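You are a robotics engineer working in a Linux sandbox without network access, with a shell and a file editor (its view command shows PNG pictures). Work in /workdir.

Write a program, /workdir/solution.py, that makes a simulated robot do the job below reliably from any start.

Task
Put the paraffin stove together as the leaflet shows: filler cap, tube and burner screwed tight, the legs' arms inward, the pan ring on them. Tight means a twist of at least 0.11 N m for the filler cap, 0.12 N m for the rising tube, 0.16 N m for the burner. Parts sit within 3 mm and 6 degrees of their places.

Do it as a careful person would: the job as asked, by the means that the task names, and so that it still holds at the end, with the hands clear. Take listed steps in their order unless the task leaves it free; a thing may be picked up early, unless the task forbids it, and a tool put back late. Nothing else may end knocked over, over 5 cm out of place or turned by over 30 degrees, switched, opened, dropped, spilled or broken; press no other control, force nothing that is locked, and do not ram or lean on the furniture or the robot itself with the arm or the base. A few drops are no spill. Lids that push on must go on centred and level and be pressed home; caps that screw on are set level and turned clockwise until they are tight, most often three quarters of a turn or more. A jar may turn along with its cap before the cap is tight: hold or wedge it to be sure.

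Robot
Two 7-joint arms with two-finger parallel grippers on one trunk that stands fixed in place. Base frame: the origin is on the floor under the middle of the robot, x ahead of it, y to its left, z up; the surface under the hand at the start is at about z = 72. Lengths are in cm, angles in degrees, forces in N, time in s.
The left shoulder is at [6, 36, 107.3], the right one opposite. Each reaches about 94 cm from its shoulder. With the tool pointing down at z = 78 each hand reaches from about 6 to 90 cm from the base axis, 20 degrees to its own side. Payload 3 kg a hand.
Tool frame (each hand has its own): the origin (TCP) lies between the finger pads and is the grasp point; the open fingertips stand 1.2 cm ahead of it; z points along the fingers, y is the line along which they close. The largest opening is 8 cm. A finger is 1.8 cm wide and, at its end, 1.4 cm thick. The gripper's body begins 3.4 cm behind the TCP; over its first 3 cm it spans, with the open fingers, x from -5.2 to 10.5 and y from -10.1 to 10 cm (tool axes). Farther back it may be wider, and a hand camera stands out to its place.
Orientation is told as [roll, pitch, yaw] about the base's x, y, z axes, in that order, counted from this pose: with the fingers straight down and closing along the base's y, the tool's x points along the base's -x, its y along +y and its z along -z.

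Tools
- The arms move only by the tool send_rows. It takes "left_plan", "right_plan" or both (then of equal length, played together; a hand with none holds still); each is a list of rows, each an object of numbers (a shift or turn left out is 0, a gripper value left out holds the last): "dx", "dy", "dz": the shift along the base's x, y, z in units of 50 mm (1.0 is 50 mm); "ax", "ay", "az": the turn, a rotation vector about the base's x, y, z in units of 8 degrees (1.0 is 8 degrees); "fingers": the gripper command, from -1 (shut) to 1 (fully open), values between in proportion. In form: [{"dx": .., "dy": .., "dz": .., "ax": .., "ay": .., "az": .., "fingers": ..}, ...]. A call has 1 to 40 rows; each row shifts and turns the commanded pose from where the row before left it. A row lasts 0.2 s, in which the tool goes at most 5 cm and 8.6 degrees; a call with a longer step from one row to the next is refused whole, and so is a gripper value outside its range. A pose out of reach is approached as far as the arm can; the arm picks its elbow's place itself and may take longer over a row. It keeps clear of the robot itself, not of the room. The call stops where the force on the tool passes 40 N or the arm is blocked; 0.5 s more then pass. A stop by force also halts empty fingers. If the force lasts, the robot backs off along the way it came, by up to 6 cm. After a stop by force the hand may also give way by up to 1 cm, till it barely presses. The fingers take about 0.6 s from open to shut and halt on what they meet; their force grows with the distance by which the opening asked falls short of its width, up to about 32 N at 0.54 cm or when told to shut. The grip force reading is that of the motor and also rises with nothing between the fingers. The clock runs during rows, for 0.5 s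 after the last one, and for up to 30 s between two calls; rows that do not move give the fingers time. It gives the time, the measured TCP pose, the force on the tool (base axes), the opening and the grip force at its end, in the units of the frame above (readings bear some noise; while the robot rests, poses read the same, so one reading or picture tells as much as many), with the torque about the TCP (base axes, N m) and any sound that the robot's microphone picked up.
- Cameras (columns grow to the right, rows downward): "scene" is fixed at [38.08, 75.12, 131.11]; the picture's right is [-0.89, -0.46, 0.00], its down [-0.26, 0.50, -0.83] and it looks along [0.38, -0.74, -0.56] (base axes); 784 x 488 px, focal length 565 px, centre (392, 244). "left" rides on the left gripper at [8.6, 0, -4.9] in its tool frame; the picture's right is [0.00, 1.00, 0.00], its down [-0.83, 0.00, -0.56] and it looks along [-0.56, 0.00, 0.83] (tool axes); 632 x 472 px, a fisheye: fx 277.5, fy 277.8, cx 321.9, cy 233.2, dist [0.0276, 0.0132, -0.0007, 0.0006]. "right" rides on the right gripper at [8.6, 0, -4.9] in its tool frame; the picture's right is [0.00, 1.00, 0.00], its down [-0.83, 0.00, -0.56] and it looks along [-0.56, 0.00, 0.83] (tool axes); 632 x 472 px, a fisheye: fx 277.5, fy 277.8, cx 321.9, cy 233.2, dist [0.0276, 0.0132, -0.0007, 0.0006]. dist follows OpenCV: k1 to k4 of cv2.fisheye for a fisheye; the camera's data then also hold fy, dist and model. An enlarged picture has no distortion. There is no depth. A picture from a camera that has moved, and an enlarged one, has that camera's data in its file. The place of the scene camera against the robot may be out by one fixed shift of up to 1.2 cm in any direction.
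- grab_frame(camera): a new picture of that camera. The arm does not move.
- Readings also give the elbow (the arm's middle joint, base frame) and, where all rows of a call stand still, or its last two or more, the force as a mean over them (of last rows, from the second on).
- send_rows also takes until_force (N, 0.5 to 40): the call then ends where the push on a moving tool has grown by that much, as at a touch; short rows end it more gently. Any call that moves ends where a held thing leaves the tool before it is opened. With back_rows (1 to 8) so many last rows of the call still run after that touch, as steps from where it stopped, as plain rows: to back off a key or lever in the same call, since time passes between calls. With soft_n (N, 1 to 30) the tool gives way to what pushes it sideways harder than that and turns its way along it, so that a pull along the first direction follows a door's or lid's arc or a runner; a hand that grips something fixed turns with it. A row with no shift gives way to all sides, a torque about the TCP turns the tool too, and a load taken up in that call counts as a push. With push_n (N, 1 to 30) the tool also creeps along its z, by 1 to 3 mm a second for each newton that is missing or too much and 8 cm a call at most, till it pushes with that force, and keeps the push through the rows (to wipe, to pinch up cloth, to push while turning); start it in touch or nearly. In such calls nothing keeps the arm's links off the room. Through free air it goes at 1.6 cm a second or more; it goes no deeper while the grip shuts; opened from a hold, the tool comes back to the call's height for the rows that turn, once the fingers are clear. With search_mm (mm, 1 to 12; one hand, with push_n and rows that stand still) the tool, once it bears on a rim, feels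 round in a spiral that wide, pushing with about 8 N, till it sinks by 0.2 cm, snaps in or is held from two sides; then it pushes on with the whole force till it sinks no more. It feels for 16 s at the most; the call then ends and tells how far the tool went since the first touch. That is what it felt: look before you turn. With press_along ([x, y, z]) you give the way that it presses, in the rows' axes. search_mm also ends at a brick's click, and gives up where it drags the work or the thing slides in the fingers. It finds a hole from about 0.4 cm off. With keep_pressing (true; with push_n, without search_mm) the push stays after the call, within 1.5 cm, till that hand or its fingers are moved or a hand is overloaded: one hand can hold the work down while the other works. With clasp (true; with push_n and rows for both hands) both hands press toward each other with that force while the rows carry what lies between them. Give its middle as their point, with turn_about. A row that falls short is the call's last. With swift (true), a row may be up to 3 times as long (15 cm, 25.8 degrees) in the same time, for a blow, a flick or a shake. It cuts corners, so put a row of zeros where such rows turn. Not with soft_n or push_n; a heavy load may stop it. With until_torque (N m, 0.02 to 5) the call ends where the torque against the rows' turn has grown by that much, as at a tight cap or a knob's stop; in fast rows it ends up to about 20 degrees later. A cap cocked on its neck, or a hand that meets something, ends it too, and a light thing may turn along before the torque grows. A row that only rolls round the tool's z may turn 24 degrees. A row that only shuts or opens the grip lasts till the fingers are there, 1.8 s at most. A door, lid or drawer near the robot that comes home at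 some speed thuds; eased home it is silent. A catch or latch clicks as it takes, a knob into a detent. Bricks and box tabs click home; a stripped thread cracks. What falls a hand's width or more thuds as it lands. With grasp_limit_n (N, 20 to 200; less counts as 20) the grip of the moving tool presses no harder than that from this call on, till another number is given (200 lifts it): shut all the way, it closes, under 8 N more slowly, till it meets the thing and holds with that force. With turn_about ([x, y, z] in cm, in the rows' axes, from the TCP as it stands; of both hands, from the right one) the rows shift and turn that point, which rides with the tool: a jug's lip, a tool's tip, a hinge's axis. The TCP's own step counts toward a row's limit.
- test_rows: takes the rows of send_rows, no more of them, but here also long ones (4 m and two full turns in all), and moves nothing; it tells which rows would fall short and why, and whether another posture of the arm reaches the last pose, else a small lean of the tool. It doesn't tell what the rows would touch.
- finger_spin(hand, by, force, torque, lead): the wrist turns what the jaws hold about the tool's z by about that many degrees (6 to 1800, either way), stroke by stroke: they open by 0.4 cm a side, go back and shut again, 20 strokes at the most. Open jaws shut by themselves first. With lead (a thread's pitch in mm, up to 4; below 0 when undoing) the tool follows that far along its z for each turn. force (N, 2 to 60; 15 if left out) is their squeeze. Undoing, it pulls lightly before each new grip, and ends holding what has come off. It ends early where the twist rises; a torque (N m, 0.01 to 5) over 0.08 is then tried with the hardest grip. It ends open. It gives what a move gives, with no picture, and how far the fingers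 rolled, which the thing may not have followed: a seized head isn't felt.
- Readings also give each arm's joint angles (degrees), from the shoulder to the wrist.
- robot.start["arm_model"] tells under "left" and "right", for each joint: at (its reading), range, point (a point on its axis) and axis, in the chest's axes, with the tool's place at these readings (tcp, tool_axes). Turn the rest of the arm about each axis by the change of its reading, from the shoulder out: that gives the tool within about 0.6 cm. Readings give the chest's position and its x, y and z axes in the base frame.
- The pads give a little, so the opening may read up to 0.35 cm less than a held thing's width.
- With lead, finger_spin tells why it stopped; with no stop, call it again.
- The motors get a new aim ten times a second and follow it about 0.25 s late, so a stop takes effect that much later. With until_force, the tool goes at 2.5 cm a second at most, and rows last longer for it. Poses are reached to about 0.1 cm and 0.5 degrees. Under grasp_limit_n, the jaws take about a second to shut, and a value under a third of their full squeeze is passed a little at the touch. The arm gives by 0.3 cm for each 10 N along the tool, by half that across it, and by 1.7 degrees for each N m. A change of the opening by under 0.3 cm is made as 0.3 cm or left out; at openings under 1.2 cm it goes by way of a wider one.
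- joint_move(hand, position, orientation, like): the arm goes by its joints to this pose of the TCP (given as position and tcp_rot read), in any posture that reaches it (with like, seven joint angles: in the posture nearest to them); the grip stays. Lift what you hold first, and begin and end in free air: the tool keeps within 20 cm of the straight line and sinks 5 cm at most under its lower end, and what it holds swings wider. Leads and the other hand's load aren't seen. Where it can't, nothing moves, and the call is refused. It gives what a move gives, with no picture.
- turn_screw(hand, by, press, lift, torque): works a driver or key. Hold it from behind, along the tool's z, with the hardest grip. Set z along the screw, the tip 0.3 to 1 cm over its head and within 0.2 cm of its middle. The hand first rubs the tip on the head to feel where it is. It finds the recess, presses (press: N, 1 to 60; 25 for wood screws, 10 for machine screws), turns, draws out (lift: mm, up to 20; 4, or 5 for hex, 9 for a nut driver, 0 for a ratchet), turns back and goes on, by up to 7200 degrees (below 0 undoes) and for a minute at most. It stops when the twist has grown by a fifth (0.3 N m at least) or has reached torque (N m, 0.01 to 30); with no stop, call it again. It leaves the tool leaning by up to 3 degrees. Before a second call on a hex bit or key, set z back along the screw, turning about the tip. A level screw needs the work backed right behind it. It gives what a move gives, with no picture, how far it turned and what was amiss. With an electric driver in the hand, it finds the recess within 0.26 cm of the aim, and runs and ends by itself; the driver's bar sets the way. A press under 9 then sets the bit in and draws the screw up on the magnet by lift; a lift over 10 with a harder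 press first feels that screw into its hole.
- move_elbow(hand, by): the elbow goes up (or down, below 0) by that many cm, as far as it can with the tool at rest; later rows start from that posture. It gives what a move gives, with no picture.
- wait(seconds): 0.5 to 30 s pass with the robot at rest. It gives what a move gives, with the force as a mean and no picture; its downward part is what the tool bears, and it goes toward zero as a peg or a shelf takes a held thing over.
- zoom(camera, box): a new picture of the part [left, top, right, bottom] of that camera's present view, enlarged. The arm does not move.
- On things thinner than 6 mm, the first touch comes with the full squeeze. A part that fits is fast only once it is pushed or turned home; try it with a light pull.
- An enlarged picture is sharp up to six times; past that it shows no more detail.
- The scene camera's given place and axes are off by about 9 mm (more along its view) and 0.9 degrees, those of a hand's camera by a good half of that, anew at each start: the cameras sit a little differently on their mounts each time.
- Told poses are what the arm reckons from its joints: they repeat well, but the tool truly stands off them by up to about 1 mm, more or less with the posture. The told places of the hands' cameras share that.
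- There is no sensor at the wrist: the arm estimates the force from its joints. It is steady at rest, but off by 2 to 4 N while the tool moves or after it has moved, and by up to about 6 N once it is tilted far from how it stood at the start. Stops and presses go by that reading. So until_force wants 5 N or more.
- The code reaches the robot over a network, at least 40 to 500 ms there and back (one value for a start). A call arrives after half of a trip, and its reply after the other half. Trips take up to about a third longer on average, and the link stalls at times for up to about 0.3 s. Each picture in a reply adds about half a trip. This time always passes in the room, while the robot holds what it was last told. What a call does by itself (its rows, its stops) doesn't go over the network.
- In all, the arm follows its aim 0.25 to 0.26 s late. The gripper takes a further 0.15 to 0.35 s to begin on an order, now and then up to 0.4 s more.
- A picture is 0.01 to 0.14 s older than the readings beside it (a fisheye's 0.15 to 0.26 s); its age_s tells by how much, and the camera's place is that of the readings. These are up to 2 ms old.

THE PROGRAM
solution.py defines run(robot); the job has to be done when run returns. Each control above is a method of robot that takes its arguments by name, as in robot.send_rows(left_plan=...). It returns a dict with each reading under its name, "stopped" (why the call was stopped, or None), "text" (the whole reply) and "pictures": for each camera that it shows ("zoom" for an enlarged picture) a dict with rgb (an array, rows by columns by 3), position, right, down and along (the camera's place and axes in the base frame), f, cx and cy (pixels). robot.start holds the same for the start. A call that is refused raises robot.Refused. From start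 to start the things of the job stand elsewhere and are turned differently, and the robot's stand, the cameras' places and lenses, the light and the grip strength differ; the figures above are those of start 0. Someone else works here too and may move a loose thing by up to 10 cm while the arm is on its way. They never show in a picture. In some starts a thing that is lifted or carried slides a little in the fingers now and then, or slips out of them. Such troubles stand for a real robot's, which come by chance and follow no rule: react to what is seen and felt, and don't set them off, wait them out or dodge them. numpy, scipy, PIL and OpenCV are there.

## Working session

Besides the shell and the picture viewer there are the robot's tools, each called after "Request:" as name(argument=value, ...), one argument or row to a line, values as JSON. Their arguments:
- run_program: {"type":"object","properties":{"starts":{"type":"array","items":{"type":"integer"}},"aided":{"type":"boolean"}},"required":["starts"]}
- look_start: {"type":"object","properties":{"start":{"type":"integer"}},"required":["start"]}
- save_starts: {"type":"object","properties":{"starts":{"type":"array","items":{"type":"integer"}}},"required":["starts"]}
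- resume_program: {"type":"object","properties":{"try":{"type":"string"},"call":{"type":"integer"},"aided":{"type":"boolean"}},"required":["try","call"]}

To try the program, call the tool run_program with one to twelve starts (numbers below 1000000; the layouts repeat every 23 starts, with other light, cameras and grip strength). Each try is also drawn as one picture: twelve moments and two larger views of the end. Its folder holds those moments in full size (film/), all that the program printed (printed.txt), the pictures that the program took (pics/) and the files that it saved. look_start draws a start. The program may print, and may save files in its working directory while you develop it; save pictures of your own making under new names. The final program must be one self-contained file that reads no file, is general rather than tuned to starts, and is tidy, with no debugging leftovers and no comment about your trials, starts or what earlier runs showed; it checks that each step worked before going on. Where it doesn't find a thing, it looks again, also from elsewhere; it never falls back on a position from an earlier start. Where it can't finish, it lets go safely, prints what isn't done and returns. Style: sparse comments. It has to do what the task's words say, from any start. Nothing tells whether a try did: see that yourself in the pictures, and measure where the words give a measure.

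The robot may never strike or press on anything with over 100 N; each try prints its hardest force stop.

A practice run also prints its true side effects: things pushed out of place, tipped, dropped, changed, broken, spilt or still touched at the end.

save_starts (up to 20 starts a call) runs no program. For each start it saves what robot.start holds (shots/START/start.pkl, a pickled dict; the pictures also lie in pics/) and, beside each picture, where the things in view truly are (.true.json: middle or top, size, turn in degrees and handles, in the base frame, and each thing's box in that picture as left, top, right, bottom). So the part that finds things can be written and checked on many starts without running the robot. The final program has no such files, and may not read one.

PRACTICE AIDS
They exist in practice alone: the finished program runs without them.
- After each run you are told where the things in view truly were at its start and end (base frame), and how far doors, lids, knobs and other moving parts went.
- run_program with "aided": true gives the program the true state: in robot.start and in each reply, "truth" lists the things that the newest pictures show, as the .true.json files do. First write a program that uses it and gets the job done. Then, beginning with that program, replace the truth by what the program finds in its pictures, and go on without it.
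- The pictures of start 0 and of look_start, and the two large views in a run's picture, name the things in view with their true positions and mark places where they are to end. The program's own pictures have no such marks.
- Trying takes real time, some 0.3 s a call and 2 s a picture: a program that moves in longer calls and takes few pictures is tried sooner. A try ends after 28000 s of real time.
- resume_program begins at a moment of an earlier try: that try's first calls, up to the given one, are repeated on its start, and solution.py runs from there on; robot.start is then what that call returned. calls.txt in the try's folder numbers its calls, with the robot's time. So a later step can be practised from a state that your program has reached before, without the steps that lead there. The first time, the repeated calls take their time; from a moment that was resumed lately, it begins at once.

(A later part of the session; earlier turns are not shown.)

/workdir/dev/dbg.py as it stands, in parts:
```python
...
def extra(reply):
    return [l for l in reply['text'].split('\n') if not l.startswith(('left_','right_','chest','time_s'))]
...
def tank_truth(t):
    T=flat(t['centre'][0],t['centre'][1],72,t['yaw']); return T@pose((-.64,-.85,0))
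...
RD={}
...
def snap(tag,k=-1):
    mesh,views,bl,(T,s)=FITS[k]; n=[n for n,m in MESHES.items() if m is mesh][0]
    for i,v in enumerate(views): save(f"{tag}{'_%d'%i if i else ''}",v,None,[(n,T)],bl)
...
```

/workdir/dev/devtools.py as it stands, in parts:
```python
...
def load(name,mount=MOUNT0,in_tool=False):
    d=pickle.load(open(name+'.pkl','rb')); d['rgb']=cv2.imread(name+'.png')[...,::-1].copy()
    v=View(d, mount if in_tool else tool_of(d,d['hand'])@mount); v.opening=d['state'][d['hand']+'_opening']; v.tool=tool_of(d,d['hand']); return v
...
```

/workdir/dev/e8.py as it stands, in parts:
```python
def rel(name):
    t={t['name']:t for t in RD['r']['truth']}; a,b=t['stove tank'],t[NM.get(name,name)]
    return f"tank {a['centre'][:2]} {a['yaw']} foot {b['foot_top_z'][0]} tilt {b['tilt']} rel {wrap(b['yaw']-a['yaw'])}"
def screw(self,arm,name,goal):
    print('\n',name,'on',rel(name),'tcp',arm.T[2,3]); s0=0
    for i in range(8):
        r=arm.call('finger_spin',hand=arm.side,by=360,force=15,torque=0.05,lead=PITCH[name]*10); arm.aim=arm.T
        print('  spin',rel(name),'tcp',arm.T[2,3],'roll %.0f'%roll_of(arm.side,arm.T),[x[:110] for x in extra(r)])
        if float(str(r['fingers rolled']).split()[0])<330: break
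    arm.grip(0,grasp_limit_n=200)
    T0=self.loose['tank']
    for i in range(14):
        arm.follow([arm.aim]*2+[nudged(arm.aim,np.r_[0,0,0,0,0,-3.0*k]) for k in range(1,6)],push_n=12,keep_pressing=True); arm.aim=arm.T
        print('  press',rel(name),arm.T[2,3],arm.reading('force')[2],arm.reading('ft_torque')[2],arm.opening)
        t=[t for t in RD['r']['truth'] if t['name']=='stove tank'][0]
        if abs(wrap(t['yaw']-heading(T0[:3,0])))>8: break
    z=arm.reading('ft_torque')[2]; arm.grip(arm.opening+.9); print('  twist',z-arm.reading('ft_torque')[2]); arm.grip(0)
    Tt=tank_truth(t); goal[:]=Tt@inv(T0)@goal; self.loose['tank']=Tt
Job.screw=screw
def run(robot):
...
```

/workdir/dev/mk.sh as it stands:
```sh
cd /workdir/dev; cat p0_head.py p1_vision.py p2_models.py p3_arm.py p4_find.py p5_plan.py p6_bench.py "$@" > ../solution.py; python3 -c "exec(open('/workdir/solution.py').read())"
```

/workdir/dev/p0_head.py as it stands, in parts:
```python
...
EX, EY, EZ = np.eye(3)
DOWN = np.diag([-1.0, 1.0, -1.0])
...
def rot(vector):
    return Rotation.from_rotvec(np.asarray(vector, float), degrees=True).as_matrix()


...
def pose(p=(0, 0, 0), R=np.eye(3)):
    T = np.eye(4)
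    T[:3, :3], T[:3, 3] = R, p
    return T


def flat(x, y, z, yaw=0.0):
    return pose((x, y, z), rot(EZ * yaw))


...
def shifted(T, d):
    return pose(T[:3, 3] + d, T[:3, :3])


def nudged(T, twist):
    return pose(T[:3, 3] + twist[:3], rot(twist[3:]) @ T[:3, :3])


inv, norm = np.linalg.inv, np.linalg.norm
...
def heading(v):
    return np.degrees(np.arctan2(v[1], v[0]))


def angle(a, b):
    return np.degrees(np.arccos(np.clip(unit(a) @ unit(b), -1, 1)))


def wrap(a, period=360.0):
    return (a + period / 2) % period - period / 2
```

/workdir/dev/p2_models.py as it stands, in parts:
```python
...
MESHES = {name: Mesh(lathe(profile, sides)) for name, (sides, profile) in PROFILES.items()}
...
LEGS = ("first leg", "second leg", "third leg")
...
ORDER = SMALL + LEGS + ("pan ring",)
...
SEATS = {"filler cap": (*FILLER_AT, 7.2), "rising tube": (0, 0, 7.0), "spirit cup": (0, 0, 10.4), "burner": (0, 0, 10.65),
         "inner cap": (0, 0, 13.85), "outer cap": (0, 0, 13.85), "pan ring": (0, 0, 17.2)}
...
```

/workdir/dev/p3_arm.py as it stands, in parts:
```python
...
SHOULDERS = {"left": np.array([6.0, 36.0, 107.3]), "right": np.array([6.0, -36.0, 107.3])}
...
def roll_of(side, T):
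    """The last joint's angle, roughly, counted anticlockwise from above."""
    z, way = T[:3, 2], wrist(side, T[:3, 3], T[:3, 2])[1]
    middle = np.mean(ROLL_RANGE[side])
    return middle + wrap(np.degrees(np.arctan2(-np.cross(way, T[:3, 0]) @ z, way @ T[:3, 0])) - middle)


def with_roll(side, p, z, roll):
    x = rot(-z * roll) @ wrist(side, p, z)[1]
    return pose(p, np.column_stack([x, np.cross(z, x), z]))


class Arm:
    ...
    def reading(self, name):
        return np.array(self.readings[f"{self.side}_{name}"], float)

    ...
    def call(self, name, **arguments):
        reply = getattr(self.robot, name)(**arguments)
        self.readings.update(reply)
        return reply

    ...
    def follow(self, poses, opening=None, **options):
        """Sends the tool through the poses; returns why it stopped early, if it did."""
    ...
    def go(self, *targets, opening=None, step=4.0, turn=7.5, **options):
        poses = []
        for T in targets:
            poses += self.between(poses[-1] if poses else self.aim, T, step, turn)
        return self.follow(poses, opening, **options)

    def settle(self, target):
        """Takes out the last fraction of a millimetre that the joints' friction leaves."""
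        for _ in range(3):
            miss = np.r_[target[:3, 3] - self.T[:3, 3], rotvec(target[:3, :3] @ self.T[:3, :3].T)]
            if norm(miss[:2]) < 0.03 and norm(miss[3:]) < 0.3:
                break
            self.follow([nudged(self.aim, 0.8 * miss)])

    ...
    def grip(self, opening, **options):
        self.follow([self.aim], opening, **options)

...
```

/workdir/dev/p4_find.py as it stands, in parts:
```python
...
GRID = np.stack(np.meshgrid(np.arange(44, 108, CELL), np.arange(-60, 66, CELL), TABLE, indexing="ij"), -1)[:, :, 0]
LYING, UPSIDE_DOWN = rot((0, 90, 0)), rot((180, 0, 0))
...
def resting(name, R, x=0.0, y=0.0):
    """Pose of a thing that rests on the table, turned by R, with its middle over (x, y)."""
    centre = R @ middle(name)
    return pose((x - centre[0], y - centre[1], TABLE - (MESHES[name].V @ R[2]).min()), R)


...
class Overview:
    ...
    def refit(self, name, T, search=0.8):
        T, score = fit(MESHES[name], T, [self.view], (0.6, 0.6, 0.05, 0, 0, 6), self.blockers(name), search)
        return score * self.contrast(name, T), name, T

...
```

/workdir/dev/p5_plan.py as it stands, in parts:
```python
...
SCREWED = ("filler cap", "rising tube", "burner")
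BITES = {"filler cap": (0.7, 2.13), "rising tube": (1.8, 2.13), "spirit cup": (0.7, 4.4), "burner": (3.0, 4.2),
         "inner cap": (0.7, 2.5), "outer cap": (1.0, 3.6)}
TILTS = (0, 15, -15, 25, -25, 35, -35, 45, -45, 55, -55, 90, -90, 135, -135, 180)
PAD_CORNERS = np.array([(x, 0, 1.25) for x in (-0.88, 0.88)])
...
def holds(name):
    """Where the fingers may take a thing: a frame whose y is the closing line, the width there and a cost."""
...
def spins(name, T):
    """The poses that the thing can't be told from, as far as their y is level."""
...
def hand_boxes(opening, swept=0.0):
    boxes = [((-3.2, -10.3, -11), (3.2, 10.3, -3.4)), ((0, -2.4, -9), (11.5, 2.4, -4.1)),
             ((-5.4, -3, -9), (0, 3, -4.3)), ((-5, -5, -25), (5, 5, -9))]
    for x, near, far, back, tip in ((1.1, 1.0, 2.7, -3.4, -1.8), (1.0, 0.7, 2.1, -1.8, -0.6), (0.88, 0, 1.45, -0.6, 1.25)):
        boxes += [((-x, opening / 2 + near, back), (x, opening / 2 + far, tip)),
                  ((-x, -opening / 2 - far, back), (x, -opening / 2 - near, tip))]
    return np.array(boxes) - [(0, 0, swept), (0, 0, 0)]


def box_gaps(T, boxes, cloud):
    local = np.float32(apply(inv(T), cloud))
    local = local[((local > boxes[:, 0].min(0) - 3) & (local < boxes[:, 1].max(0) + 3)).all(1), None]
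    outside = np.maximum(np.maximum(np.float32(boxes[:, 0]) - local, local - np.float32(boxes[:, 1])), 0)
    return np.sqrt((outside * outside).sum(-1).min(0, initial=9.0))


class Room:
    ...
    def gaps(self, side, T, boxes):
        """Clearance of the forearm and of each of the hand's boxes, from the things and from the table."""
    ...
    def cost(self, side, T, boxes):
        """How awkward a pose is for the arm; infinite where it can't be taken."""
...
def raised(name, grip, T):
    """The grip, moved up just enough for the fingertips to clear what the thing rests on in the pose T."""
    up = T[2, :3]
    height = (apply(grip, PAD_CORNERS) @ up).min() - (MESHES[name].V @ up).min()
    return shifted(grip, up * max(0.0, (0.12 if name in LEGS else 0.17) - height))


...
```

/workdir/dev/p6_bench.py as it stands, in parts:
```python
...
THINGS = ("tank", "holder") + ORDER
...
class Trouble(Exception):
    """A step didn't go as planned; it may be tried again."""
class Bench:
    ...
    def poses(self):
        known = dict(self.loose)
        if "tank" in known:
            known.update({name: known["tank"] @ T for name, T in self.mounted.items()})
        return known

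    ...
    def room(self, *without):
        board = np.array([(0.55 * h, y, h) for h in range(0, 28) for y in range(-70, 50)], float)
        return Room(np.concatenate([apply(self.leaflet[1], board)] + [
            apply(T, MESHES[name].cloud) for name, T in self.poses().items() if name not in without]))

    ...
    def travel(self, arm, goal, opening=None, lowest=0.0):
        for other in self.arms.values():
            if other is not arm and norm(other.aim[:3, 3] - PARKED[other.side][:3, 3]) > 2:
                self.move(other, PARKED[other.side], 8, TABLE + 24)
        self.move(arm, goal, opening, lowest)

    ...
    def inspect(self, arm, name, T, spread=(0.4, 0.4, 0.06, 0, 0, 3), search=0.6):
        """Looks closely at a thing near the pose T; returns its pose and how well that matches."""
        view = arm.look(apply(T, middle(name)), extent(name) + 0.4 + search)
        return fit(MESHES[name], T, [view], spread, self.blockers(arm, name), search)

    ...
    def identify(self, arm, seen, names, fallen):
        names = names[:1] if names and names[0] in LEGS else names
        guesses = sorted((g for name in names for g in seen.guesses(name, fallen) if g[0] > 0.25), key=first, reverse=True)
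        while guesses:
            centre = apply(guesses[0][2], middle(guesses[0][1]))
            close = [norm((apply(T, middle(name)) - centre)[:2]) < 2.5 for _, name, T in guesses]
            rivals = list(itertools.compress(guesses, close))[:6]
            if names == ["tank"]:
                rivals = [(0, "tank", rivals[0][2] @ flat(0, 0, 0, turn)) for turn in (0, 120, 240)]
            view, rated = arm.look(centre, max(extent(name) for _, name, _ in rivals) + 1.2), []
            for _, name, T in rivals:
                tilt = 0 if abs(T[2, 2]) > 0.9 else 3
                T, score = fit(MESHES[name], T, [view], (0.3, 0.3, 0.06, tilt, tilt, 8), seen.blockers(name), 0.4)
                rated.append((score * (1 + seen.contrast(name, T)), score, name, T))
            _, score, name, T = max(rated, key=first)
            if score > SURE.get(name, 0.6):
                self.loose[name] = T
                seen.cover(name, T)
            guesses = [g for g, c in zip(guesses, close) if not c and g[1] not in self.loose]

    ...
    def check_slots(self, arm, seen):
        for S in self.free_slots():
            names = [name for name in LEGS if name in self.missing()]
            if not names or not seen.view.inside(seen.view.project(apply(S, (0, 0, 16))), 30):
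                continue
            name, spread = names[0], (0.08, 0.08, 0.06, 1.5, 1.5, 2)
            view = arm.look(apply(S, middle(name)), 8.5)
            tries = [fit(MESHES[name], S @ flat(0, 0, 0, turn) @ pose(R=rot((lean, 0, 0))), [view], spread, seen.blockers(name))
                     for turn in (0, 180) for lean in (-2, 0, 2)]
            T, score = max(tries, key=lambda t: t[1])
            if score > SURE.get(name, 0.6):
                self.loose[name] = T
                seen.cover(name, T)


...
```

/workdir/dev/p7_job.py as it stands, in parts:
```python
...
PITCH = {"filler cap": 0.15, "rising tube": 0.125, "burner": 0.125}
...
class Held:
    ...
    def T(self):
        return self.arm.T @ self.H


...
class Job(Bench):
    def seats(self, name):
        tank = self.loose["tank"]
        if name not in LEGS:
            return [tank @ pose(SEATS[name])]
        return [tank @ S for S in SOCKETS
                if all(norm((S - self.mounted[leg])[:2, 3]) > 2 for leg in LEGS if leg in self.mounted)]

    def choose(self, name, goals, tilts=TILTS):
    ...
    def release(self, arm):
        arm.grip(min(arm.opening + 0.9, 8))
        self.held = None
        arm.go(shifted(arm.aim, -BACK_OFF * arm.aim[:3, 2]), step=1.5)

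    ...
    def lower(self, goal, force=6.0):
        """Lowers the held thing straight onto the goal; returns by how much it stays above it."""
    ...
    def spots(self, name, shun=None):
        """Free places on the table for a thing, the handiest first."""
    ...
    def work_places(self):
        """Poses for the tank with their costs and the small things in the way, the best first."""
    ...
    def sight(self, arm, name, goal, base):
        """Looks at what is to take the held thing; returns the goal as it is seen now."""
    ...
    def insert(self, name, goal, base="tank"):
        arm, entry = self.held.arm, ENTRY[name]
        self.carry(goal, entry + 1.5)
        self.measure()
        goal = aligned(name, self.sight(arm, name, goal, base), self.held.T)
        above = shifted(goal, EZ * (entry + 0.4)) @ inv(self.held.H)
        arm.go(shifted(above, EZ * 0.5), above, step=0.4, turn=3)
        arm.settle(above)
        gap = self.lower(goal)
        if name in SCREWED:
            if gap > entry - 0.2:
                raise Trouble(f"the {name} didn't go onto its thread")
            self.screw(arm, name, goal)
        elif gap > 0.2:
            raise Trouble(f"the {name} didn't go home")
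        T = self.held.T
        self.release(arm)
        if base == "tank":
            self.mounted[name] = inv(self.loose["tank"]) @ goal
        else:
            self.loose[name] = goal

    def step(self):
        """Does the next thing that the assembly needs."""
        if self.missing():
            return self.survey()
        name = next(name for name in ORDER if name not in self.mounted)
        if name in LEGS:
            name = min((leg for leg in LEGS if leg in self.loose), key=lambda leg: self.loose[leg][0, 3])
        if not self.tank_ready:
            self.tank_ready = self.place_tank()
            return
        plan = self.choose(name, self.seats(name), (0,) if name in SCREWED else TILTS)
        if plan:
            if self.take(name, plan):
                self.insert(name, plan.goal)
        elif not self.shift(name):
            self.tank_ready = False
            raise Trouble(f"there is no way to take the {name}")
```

```bash
cd /workdir/dev; sed -i 's/(0.3, 0.3, 0.06, tilt, tilt, 8), seen/(0.3, 0.3, 0.02 + tilt \/ 50, tilt, tilt, 8), seen/; s/(0.08, 0.08, 0.06, 1.5, 1.5, 2)/(0.08, 0.08, 0.02, 1.5, 1.5, 2)/' p6_bench.py; sed -i 's/(0.6, 0.6, 0.05, 0, 0, 6)/(0.6, 0.6, 0.02, 0, 0, 6)/' p4_find.py
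cat > mock.py <<'E'
import json,glob,time,sys
for f in 'p0_head p1_vision p2_models p3_arm p4_find p5_plan p6_bench p7_job'.split(): exec(open(f'/workdir/dev/{f}.py').read())
np.set_printoptions(precision=2,suppress=True,linewidth=170)
NM={'inner burner cap':'inner cap','outer burner cap':'outer cap','stove tank':'tank','leg holder':'holder'}
class A:
    def __init__(s,side): s.side=side
    def can_reach(s,*a): return True
def mock(s):
    th={}
    for f in glob.glob(f'/workdir/shots/{s}/pics/*.true.json'):
        for t in json.load(open(f))['things']: th[(t['name'],tuple(t['centre']))]=t
    j=Job.__new__(Job); j.loose={}; j.mounted={}; j.held=None; j.arms={k:A(k) for k in SHOULDERS}; legs=iter(LEGS)
    for t in th.values():
        n=NM.get(t['name'],t['name']); T=flat(*t['centre'][:2],72,t['yaw'])
        if n=='stove leg': n=next(legs); T=T@pose((1.45,0,.8))
        if n=='tank': T=T@pose((-.64,-.85,0))
        if n=='rising tube': T=resting(n,rot(EZ*t['yaw'])@LYING,*t['centre'][:2])
        if n in THINGS: j.loose[n]=T
    if 'holder' not in j.loose: j.loose['holder']=flat(72.4,-18.6,72,-98)
    x0=min(T[0,3] for T in j.loose.values()); x0=min(x0-3.5,58)
    j.bare=(GRID[...,0]>x0)&(GRID[...,1]<52); j.leaflet=(1,flat(x0+40,5,72)); j.tank_ready=False
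    return j
E
cat > t5.py <<'E'
exec(open('mock.py').read())
j=mock(7); n='rising tube'; T=j.loose[n]
print(list(j.spots(n)))
for tilt in (45,-45):
    hold,w,_=holds(n)[0]; g=hold@pose(R=rot(EY*tilt)@DOWN); G=resting(n,np.eye(3),70,30)
    S=[S for S in spins(n,T) if (S@g)[2,2]<-.55]; print(len(spins(n,T)),len(S))
    g=raised(n,raised(n,g,S[0]),G); print(g[:3,3],box_gaps(g,hand_boxes(w+.6,5),MESHES[n].cloud))
    r=j.room(n); print(r.gaps('left',S[0]@g,hand_boxes(w+1.4,5)),r.cost('left',S[0]@g,hand_boxes(w+1.4,5)),roll_of('left',S[0]@g))
E
python3 t5.py
```

```text
[array([78., 25.]), array([79., 34.]), array([72., 22.]), array([81., 29.]), array([67., 22.]), array([62., -3.])]
2 1
[0.61 0.   1.8 ] [1.59 2.29 3.   3.   1.9  1.9  1.14 1.14 0.3  0.3 ]
(array([7.24, 0.62, 0.  , 3.  , 3.  , 3.  , 1.49, 3.  , 1.88, 3.  , 2.53]), array([ 9.65,  1.82, -3.56,  4.72,  4.5 ,  2.17,  2.17,  1.39,  1.39,  0.17,  0.17])) inf -108.8930020318448
2 1
[-0.61  0.    1.8 ] [1.59 3.   2.49 3.   1.9  1.9  1.14 1.14 0.3  0.3 ]
(array([7.24, 0.62, 3.  , 3.  , 3.  , 1.49, 3.  , 1.88, 3.  , 2.53, 3.  ]), array([9.65, 1.82, 4.58, 0.9 , 4.5 , 2.17, 2.17, 1.39, 1.39, 0.17, 0.17])) 3.2453672499504265 71.10699796815521
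```

```bash
cd /workdir/dev; python3 - <<'E'
s=open('p7_job.py').read()
a=s.index('        gap = self.lower(goal)\n        if name in SCREWED'); b=s.index('    def step(self):')
s=s[:a]+'''        gap = self.lower(goal)
        if gap > (entry - 0.2 if name in SCREWED else 0.2):
            raise Trouble(f"the {name} didn't go home")
        T = self.held.T
        self.release(arm)
        if base == "tank":
            self.mounted[name] = inv(self.loose["tank"]) @ T
        else:
            self.loose[name] = goal
        if name in SCREWED:
            self.screw(arm, name)

'''+s[b:]
s=s.replace("self.choose(name, self.seats(name), (0,) if name in SCREWED else TILTS)","self.choose(name, self.seats(name))")
open('p7_job.py','w').write(s)
s=open('p5_plan.py').read()
s=s.replace('''((0, -2.4, -9), (11.5, 2.4, -4.1)),''','''((0, -2.4, -9.2), (11.3, 2.4, -3.9)),''')
s=s.replace("TILTS = (0, 15, -15, 25, -25, 35, -35, 45, -45, 55, -55, 90, -90, 135, -135, 180)","TILTS = (0, 15, -15, 25, -25, 35, -35, 42, -42, 48, -48, 90, -90, 138, -138, 180)")
open('p5_plan.py','w').write(s)
s=open('e8.py').read()
a=s.index('def screw'); b=s.index('Job.screw')
s=s[:a]+'''def screw(self,arm,name):
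    print('\\n',name,'released',rel(name))
    seat=self.seats(name)[0]; T=self.poses()[name]; h={'filler cap':1.45,'rising tube':2.2,'burner':3.0}[name]
    top=with_roll(arm.side,np.r_[seat[:2,3],T[2,3]+h],-EZ,60)
    self.travel(arm,shifted(top,EZ*4),BITES[name][1]+1.2)
    seat=self.sight(arm,name,seat,'tank'); T=self.poses()[name]
    T,q=max((self.inspect(arm,name,T@flat(0,0,0,a),(.1,.1,.15,3,3,8),.3) for a in (0,)),key=lambda t:t[1]); snap('on_'+name.split()[0])
    print('  seen',q,(inv(seat)@T)[:3,3],angle(T[:3,2],EZ))
    top=with_roll(arm.side,np.r_[seat[:2,3],T[2,3]+h],-EZ,60); top=nudged(top,np.r_[0,0,0,0,0,wrap(heading(T[:3,0])-heading(top[:3,0]),30)])
    arm.go(shifted(top,EZ*2),top,step=.5); arm.settle(top)
    for i in range(8):
        r=arm.call('finger_spin',hand=arm.side,by=360,force=15,torque=0.05,lead=PITCH[name]*10); arm.aim=arm.T
        print('  spin',rel(name),'tcp',arm.T[2,3],'roll %.0f'%roll_of(arm.side,arm.T),[x[:40] for x in extra(r)],arm.opening)
        back=30*round((60-roll_of(arm.side,arm.T))/30); arm.go(*[nudged(arm.aim,np.r_[0,0,0,0,0,back*k/4]) for k in (1,2,3,4)])
        if r['stopped']: break
    arm.grip(0,grasp_limit_n=200)
    T0=self.loose['tank']
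    def press(n,a):
        arm.follow([arm.aim]*2+[nudged(arm.aim,np.r_[0,0,0,0,0,-a/5*k]) for k in range(1,6)],push_n=n,keep_pressing=True); arm.aim=arm.T
        print('  press',n,rel(name),arm.T[2,3],arm.reading('force')[2],arm.reading('ft_torque')[2],arm.opening)
    for i in range(10):
        press(15,15)
        t=[t for t in RD['r']['truth'] if t['name']=='stove tank'][0]
        if abs(wrap(t['yaw']-heading(T0[:3,0])))>8: break
    if name=='burner':
        for n in (3,3,15,15,28,28): press(n,8)
    z=arm.reading('ft_torque')[2]; arm.grip(arm.opening+.9); print('  twist',z-arm.reading('ft_torque')[2])
    arm.go(shifted(arm.aim,EZ*5))
    self.loose['tank']=tank_truth([t for t in RD['r']['truth'] if t['name']=='stove tank'][0]); self.mounted[name]=pose(SEATS[name])
'''+s[b:]
open('e8.py','w').write(s)
E
cat > t5.py <<'E'
exec(open('mock.py').read())
for s in range(12):
    j=mock(s); t0=time.time(); g,way=next(j.work_places()); t1=time.time()
    print(s,j.loose['tank'][:2,3],'->',g[:2,3],round(wrap(heading(g[:3,0])-heading(j.loose['tank'][:3,0]))),way,f'{t1-t0:.1f}s',end=' ')
    j.loose['tank']=g
    for n in way: del j.loose[n]
    for n in ORDER:
        if n not in j.loose: j.mounted[n]=pose(SEATS[n]); continue
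        if n in LEGS: n=min((l for l in LEGS if l in j.loose),key=lambda l:j.loose[l][0,3]) 
        t0=time.time(); p=j.choose(n,j.seats(n))
        print(n[:3]+(f":{p.side[0]}{angle((p.start@p.grip)[:3,2],-EZ):.0f}/{p.cost:.0f}" if p else ':NONE'),end=' ')
        j.mounted[n]=inv(g)@(p.goal if p else j.seats(n)[0]); del j.loose[n]
    print(f'{time.time()-t0:.1f}s')
E
sed -i 's/^        if n not in j.loose: j.mounted/        if n not in j.loose and n not in LEGS: j.mounted/' t5.py; python3 t5.py; sh mk.sh p7_job.py dbg.py e8.py
```

```text
0 [77.72  6.18] -> [68. 13.] 20 [] 1.0s fil:l15/1 ris:l42/4 spi:NONE bur:l15/1 inn:l15/3 out:l15/2 fir:r0/0 sec:l0/1 thi:NONE pan:r35/2 0.2s
1 [83.76  7.93] -> [70. 10.] 0 [] 1.2s fil:r35/3 ris:l42/5 spi:l15/1 bur:r25/1 inn:l15/3 out:l15/2 fir:r0/0 sec:l0/2 thi:r0/2 pan:r0/0 0.4s
2 [79.07  3.89] -> [68.  6.] 0 [] 1.2s fil:l15/2 ris:l42/4 spi:l0/0 bur:l0/0 inn:l15/3 out:l15/2 fir:r0/1 sec:r15/1 thi:NONE pan:r0/0 0.3s
3 [76.16  7.35] -> [71. 10.] 20 [] 1.1s fil:r35/3 ris:NONE spi:l0/0 bur:r25/1 inn:l15/3 out:l15/3 fir:r0/0 sec:r15/2 thi:NONE pan:r0/0 0.3s
4 [79.83  7.41] -> [68.  7.] 0 [] 1.2s fil:l15/1 ris:NONE spi:l15/2 bur:l0/0 inn:l15/3 out:l15/2 fir:r0/0 sec:r15/4 thi:NONE pan:r0/0 0.3s
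5 [80.18  8.82] -> [68. 15.] 0 ['rising tube'] 1.2s fil:l15/1 spi:l15/1 bur:l0/0 inn:l15/3 out:l15/4 fir:r0/0 sec:NONE thi:NONE pan:r0/0 0.3s
6 [80.17  3.75] -> [69.  2.] -20 [] 1.1s fil:r15/2 ris:l42/4 spi:l15/0 bur:l0/0 inn:l15/3 out:l15/2 fir:r0/1 sec:r15/1 thi:r0/2 pan:r0/0 0.4s
7 [71.44  8.33] -> [65.  8.] 0 [] 1.2s fil:l15/1 ris:l42/5 spi:l0/0 bur:l0/0 inn:l0/3 out:l15/2 fir:r0/1 sec:r0/1 thi:NONE pan:r0/0 0.4s
8 [76.15  6.61] -> [68.  6.] 0 [] 1.2s fil:l15/2 ris:NONE spi:r15/1 bur:l15/0 inn:l0/3 out:l15/2 fir:r0/0 sec:r0/2 thi:NONE pan:r0/0 0.5s
9 [78.46 -2.66] -> [67. -3.] 0 ['filler cap'] 1.1s ris:l42/4 spi:l0/0 bur:l15/1 inn:l0/3 out:l15/3 fir:r0/1 sec:r0/1 thi:r0/1 pan:r0/0 0.3s
10 [64.67  1.42] -> [64.67  1.42] 0 [] 1.2s fil:l15/1 ris:NONE spi:NONE bur:l0/0 inn:l0/3 out:l25/4 fir:r0/0 sec:r0/1 thi:r0/1 pan:r0/0 0.3s
11 [83.73  8.03] -> [65. 11.] -20 ['burner'] 1.1s fil:l35/3 ris:NONE spi:l0/0 inn:l15/3 out:l15/2 fir:r0/0 sec:l15/1 thi:r25/3 pan:r0/0 0.3s
```

Request:
run_program(
  starts=[7],
  aided=true,
)

```text
start 7: the program ran to its end; ended at 267 s after 116 calls; force stops 0; side effects: none; picture: runs/012_start7/film.png
truly, at the start (base frame, cm): stove tank middle [72.4, 8.8, 76.0], turned -27.0 degrees; stove leg middle [71.4, -7.9, 80.8], turned -78.0 degrees; stove leg middle [76.8, -6.7, 80.8], turned -78.0 degrees; stove leg middle [82.2, -5.6, 80.8], turned -78.0 degrees; pan ring middle [72.1, -25.9, 72.4], turned 118.0 degrees; spirit cup middle [69.2, 30.6, 72.6], turned 67.0 degrees; inner burner cap middle [58.9, 22.1, 72.6], turned 179.0 degrees; outer burner cap middle [81.1, 43.7, 72.9], turned -12.0 degrees; filler cap middle [72.4, 40.5, 72.7], turned 168.0 degrees; rising tube middle [76.5, 27.4,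 73.1], turned 82.0 degrees; burner middle [63.3, 39.7, 74.0], turned -34.0 degrees; leg holder middle [77.3, -8.1, 73.8], turned -78.0 degrees
truly, at the end (base frame, cm): stove tank middle [64.1, 6.5, 76.0], turned -27.0 degrees; stove leg middle [71.4, -7.9, 80.8], turned -78.0 degrees; stove leg middle [76.8, -6.7, 80.8], turned -78.0 degrees; stove leg middle [82.2, -5.6, 80.8], turned -78.0 degrees; pan ring middle [72.1, -25.9, 72.4], turned 118.0 degrees; spirit cup middle [69.2, 30.6, 72.6], turned 67.0 degrees; inner burner cap middle [58.9, 22.1, 72.6], turned 179.0 degrees; outer burner cap middle [81.1, 43.7, 72.9], turned -12.0 degrees; filler cap middle [61.2, 2.2, 80.1], turned 121.0 degrees; rising tube middle [76.5, 27.4, 73.1], turned 82.0 degrees; burner middle [63.3, 39.7, 74.0], turned -34.0 degrees; leg holder middle [77.3, -8.1, 73.8], turned -78.0 degrees; sheave middle [61.5, -56.5, 72.8], turned -90.0 degrees; sheave middle [61.5, -66.5, 72.8], turned -90.0 degrees; middle plate middle [72.0, -59.3, 73.6], turned -90.0 degrees; leaflet middle [105.4, 6.4, 85.3], turned -90.0 degrees
  tank 0.81 e(0,1,-0)y-0  outer cap 0.96 e(-0,0,-0)  burner 0.90 e(1,1,-0)  inner cap 0.94 e(1,0,0)  filler cap 0.91 e(0,0,0)  spirit cup 0.70 e(-0,0,-0)  rising tube 0.90 e(1,0,-1)  holder 0.81 e(1,0,-0)  first leg 0.86 e(0,0,-0)y-0  second leg 0.91 e(1,0,-0)y-0  third leg 0.96 e(1,1,-0)y-0  pan ring 0.89 e(1,1,-0)  tank 0.72 e(-1,0,0)y0
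[66s] take tank left c0.5 tilt 0/0 to 63,6 True w1.09
[88s] take filler cap left c0.9 tilt 15/15 to 61,2 False w3.74  filler cap 0.95 e(1,1,0)  rising tube 0.93 e(1,1,-0)  filler cap 0.89 e(0,-0,-0)
[116s] take filler cap left c1.0 tilt 0/0 to 61,2 True w2.06  held 0.93 e(-0,-1,0) H[-0.03 -0.02  1.39]  sight 0.76  gap 0.45 F[-0.1 -0.2  2.8] off[0.02 0.02]
 filler cap released tank [64.0, 6.5] -27.0 foot 79.7 tilt 0 rel 164.0
  sight 0.83  seen 0.8305376630975628 [-0.01  -0.016  0.468] 0.047482300166605096
  spin tank [64.1, 6.5] -28.0 foot 79.5 tilt 0 rel 166.0 tcp 80.91 roll -115 ['fingers rolled: 360.0', 'strokes: 7'] 3.42
  spin tank [64.0, 6.5] -28.0 foot 79.4 tilt 0 rel -66.0 tcp 80.85 roll -107 ['fingers rolled: 232.0', 'strokes: 5', 'stopped: the twist at the wrist rose to '] 3.42
  press 15 tank [64.1, 6.5] -27.0 foot 79.4 tilt 0 rel -81.0 80.8 13.7 0.24 2.1
  press 15 tank [64.1, 6.5] -27.0 foot 79.4 tilt 0 rel -96.0 80.78 13.1 0.11 2.08
  press 15 tank [64.1, 6.5] -27.0 foot 79.4 tilt 0 rel -110.0 80.76 15.8 0.2 2.08
  press 15 tank [64.1, 6.5] -27.0 foot 79.4 tilt 0 rel -125.0 80.75 15.8 0.11 2.08
  press 15 tank [64.1, 6.5] -27.0 foot 79.4 tilt 0 rel -139.0 80.74 13.8 -0.04 2.08
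  press 15 tank [64.1, 6.5] -27.0 foot 79.4 tilt 0 rel -154.0 80.73 15.2 0.12 2.08
  press 15 tank [64.1, 6.5] -27.0 foot 79.4 tilt 0 rel -168.0 80.72 16.2 0.01 2.08
  press 15 tank [64.1, 6.5] -27.0 foot 79.4 tilt 0 rel 177.0 80.7 14.6 0.07 2.08
  press 15 tank [64.1, 6.5] -27.0 foot 79.4 tilt 0 rel 162.0 80.69 12.7 0.15 2.08
  press 15 tank [64.1, 6.5] -27.0 foot 79.3 tilt 0 rel 148.0 80.68 15.5 0.08 2.08
  twist 0.07

TROUBLE there is no way to take the rising tube

tank e(0,0,0)y0; outer e(-0,0,-0); burner e(1,1,-0); inner e(1,0,0); spirit e(-0,0,-0); holder e(1,0,-0); first e(0,0,-0)y-0; second e(1,0,-0)y-0; third e(1,1,-0)y-0; pan e(1,1,-0); rising e(1,1,-0); filler e(-0,0,-2)
```

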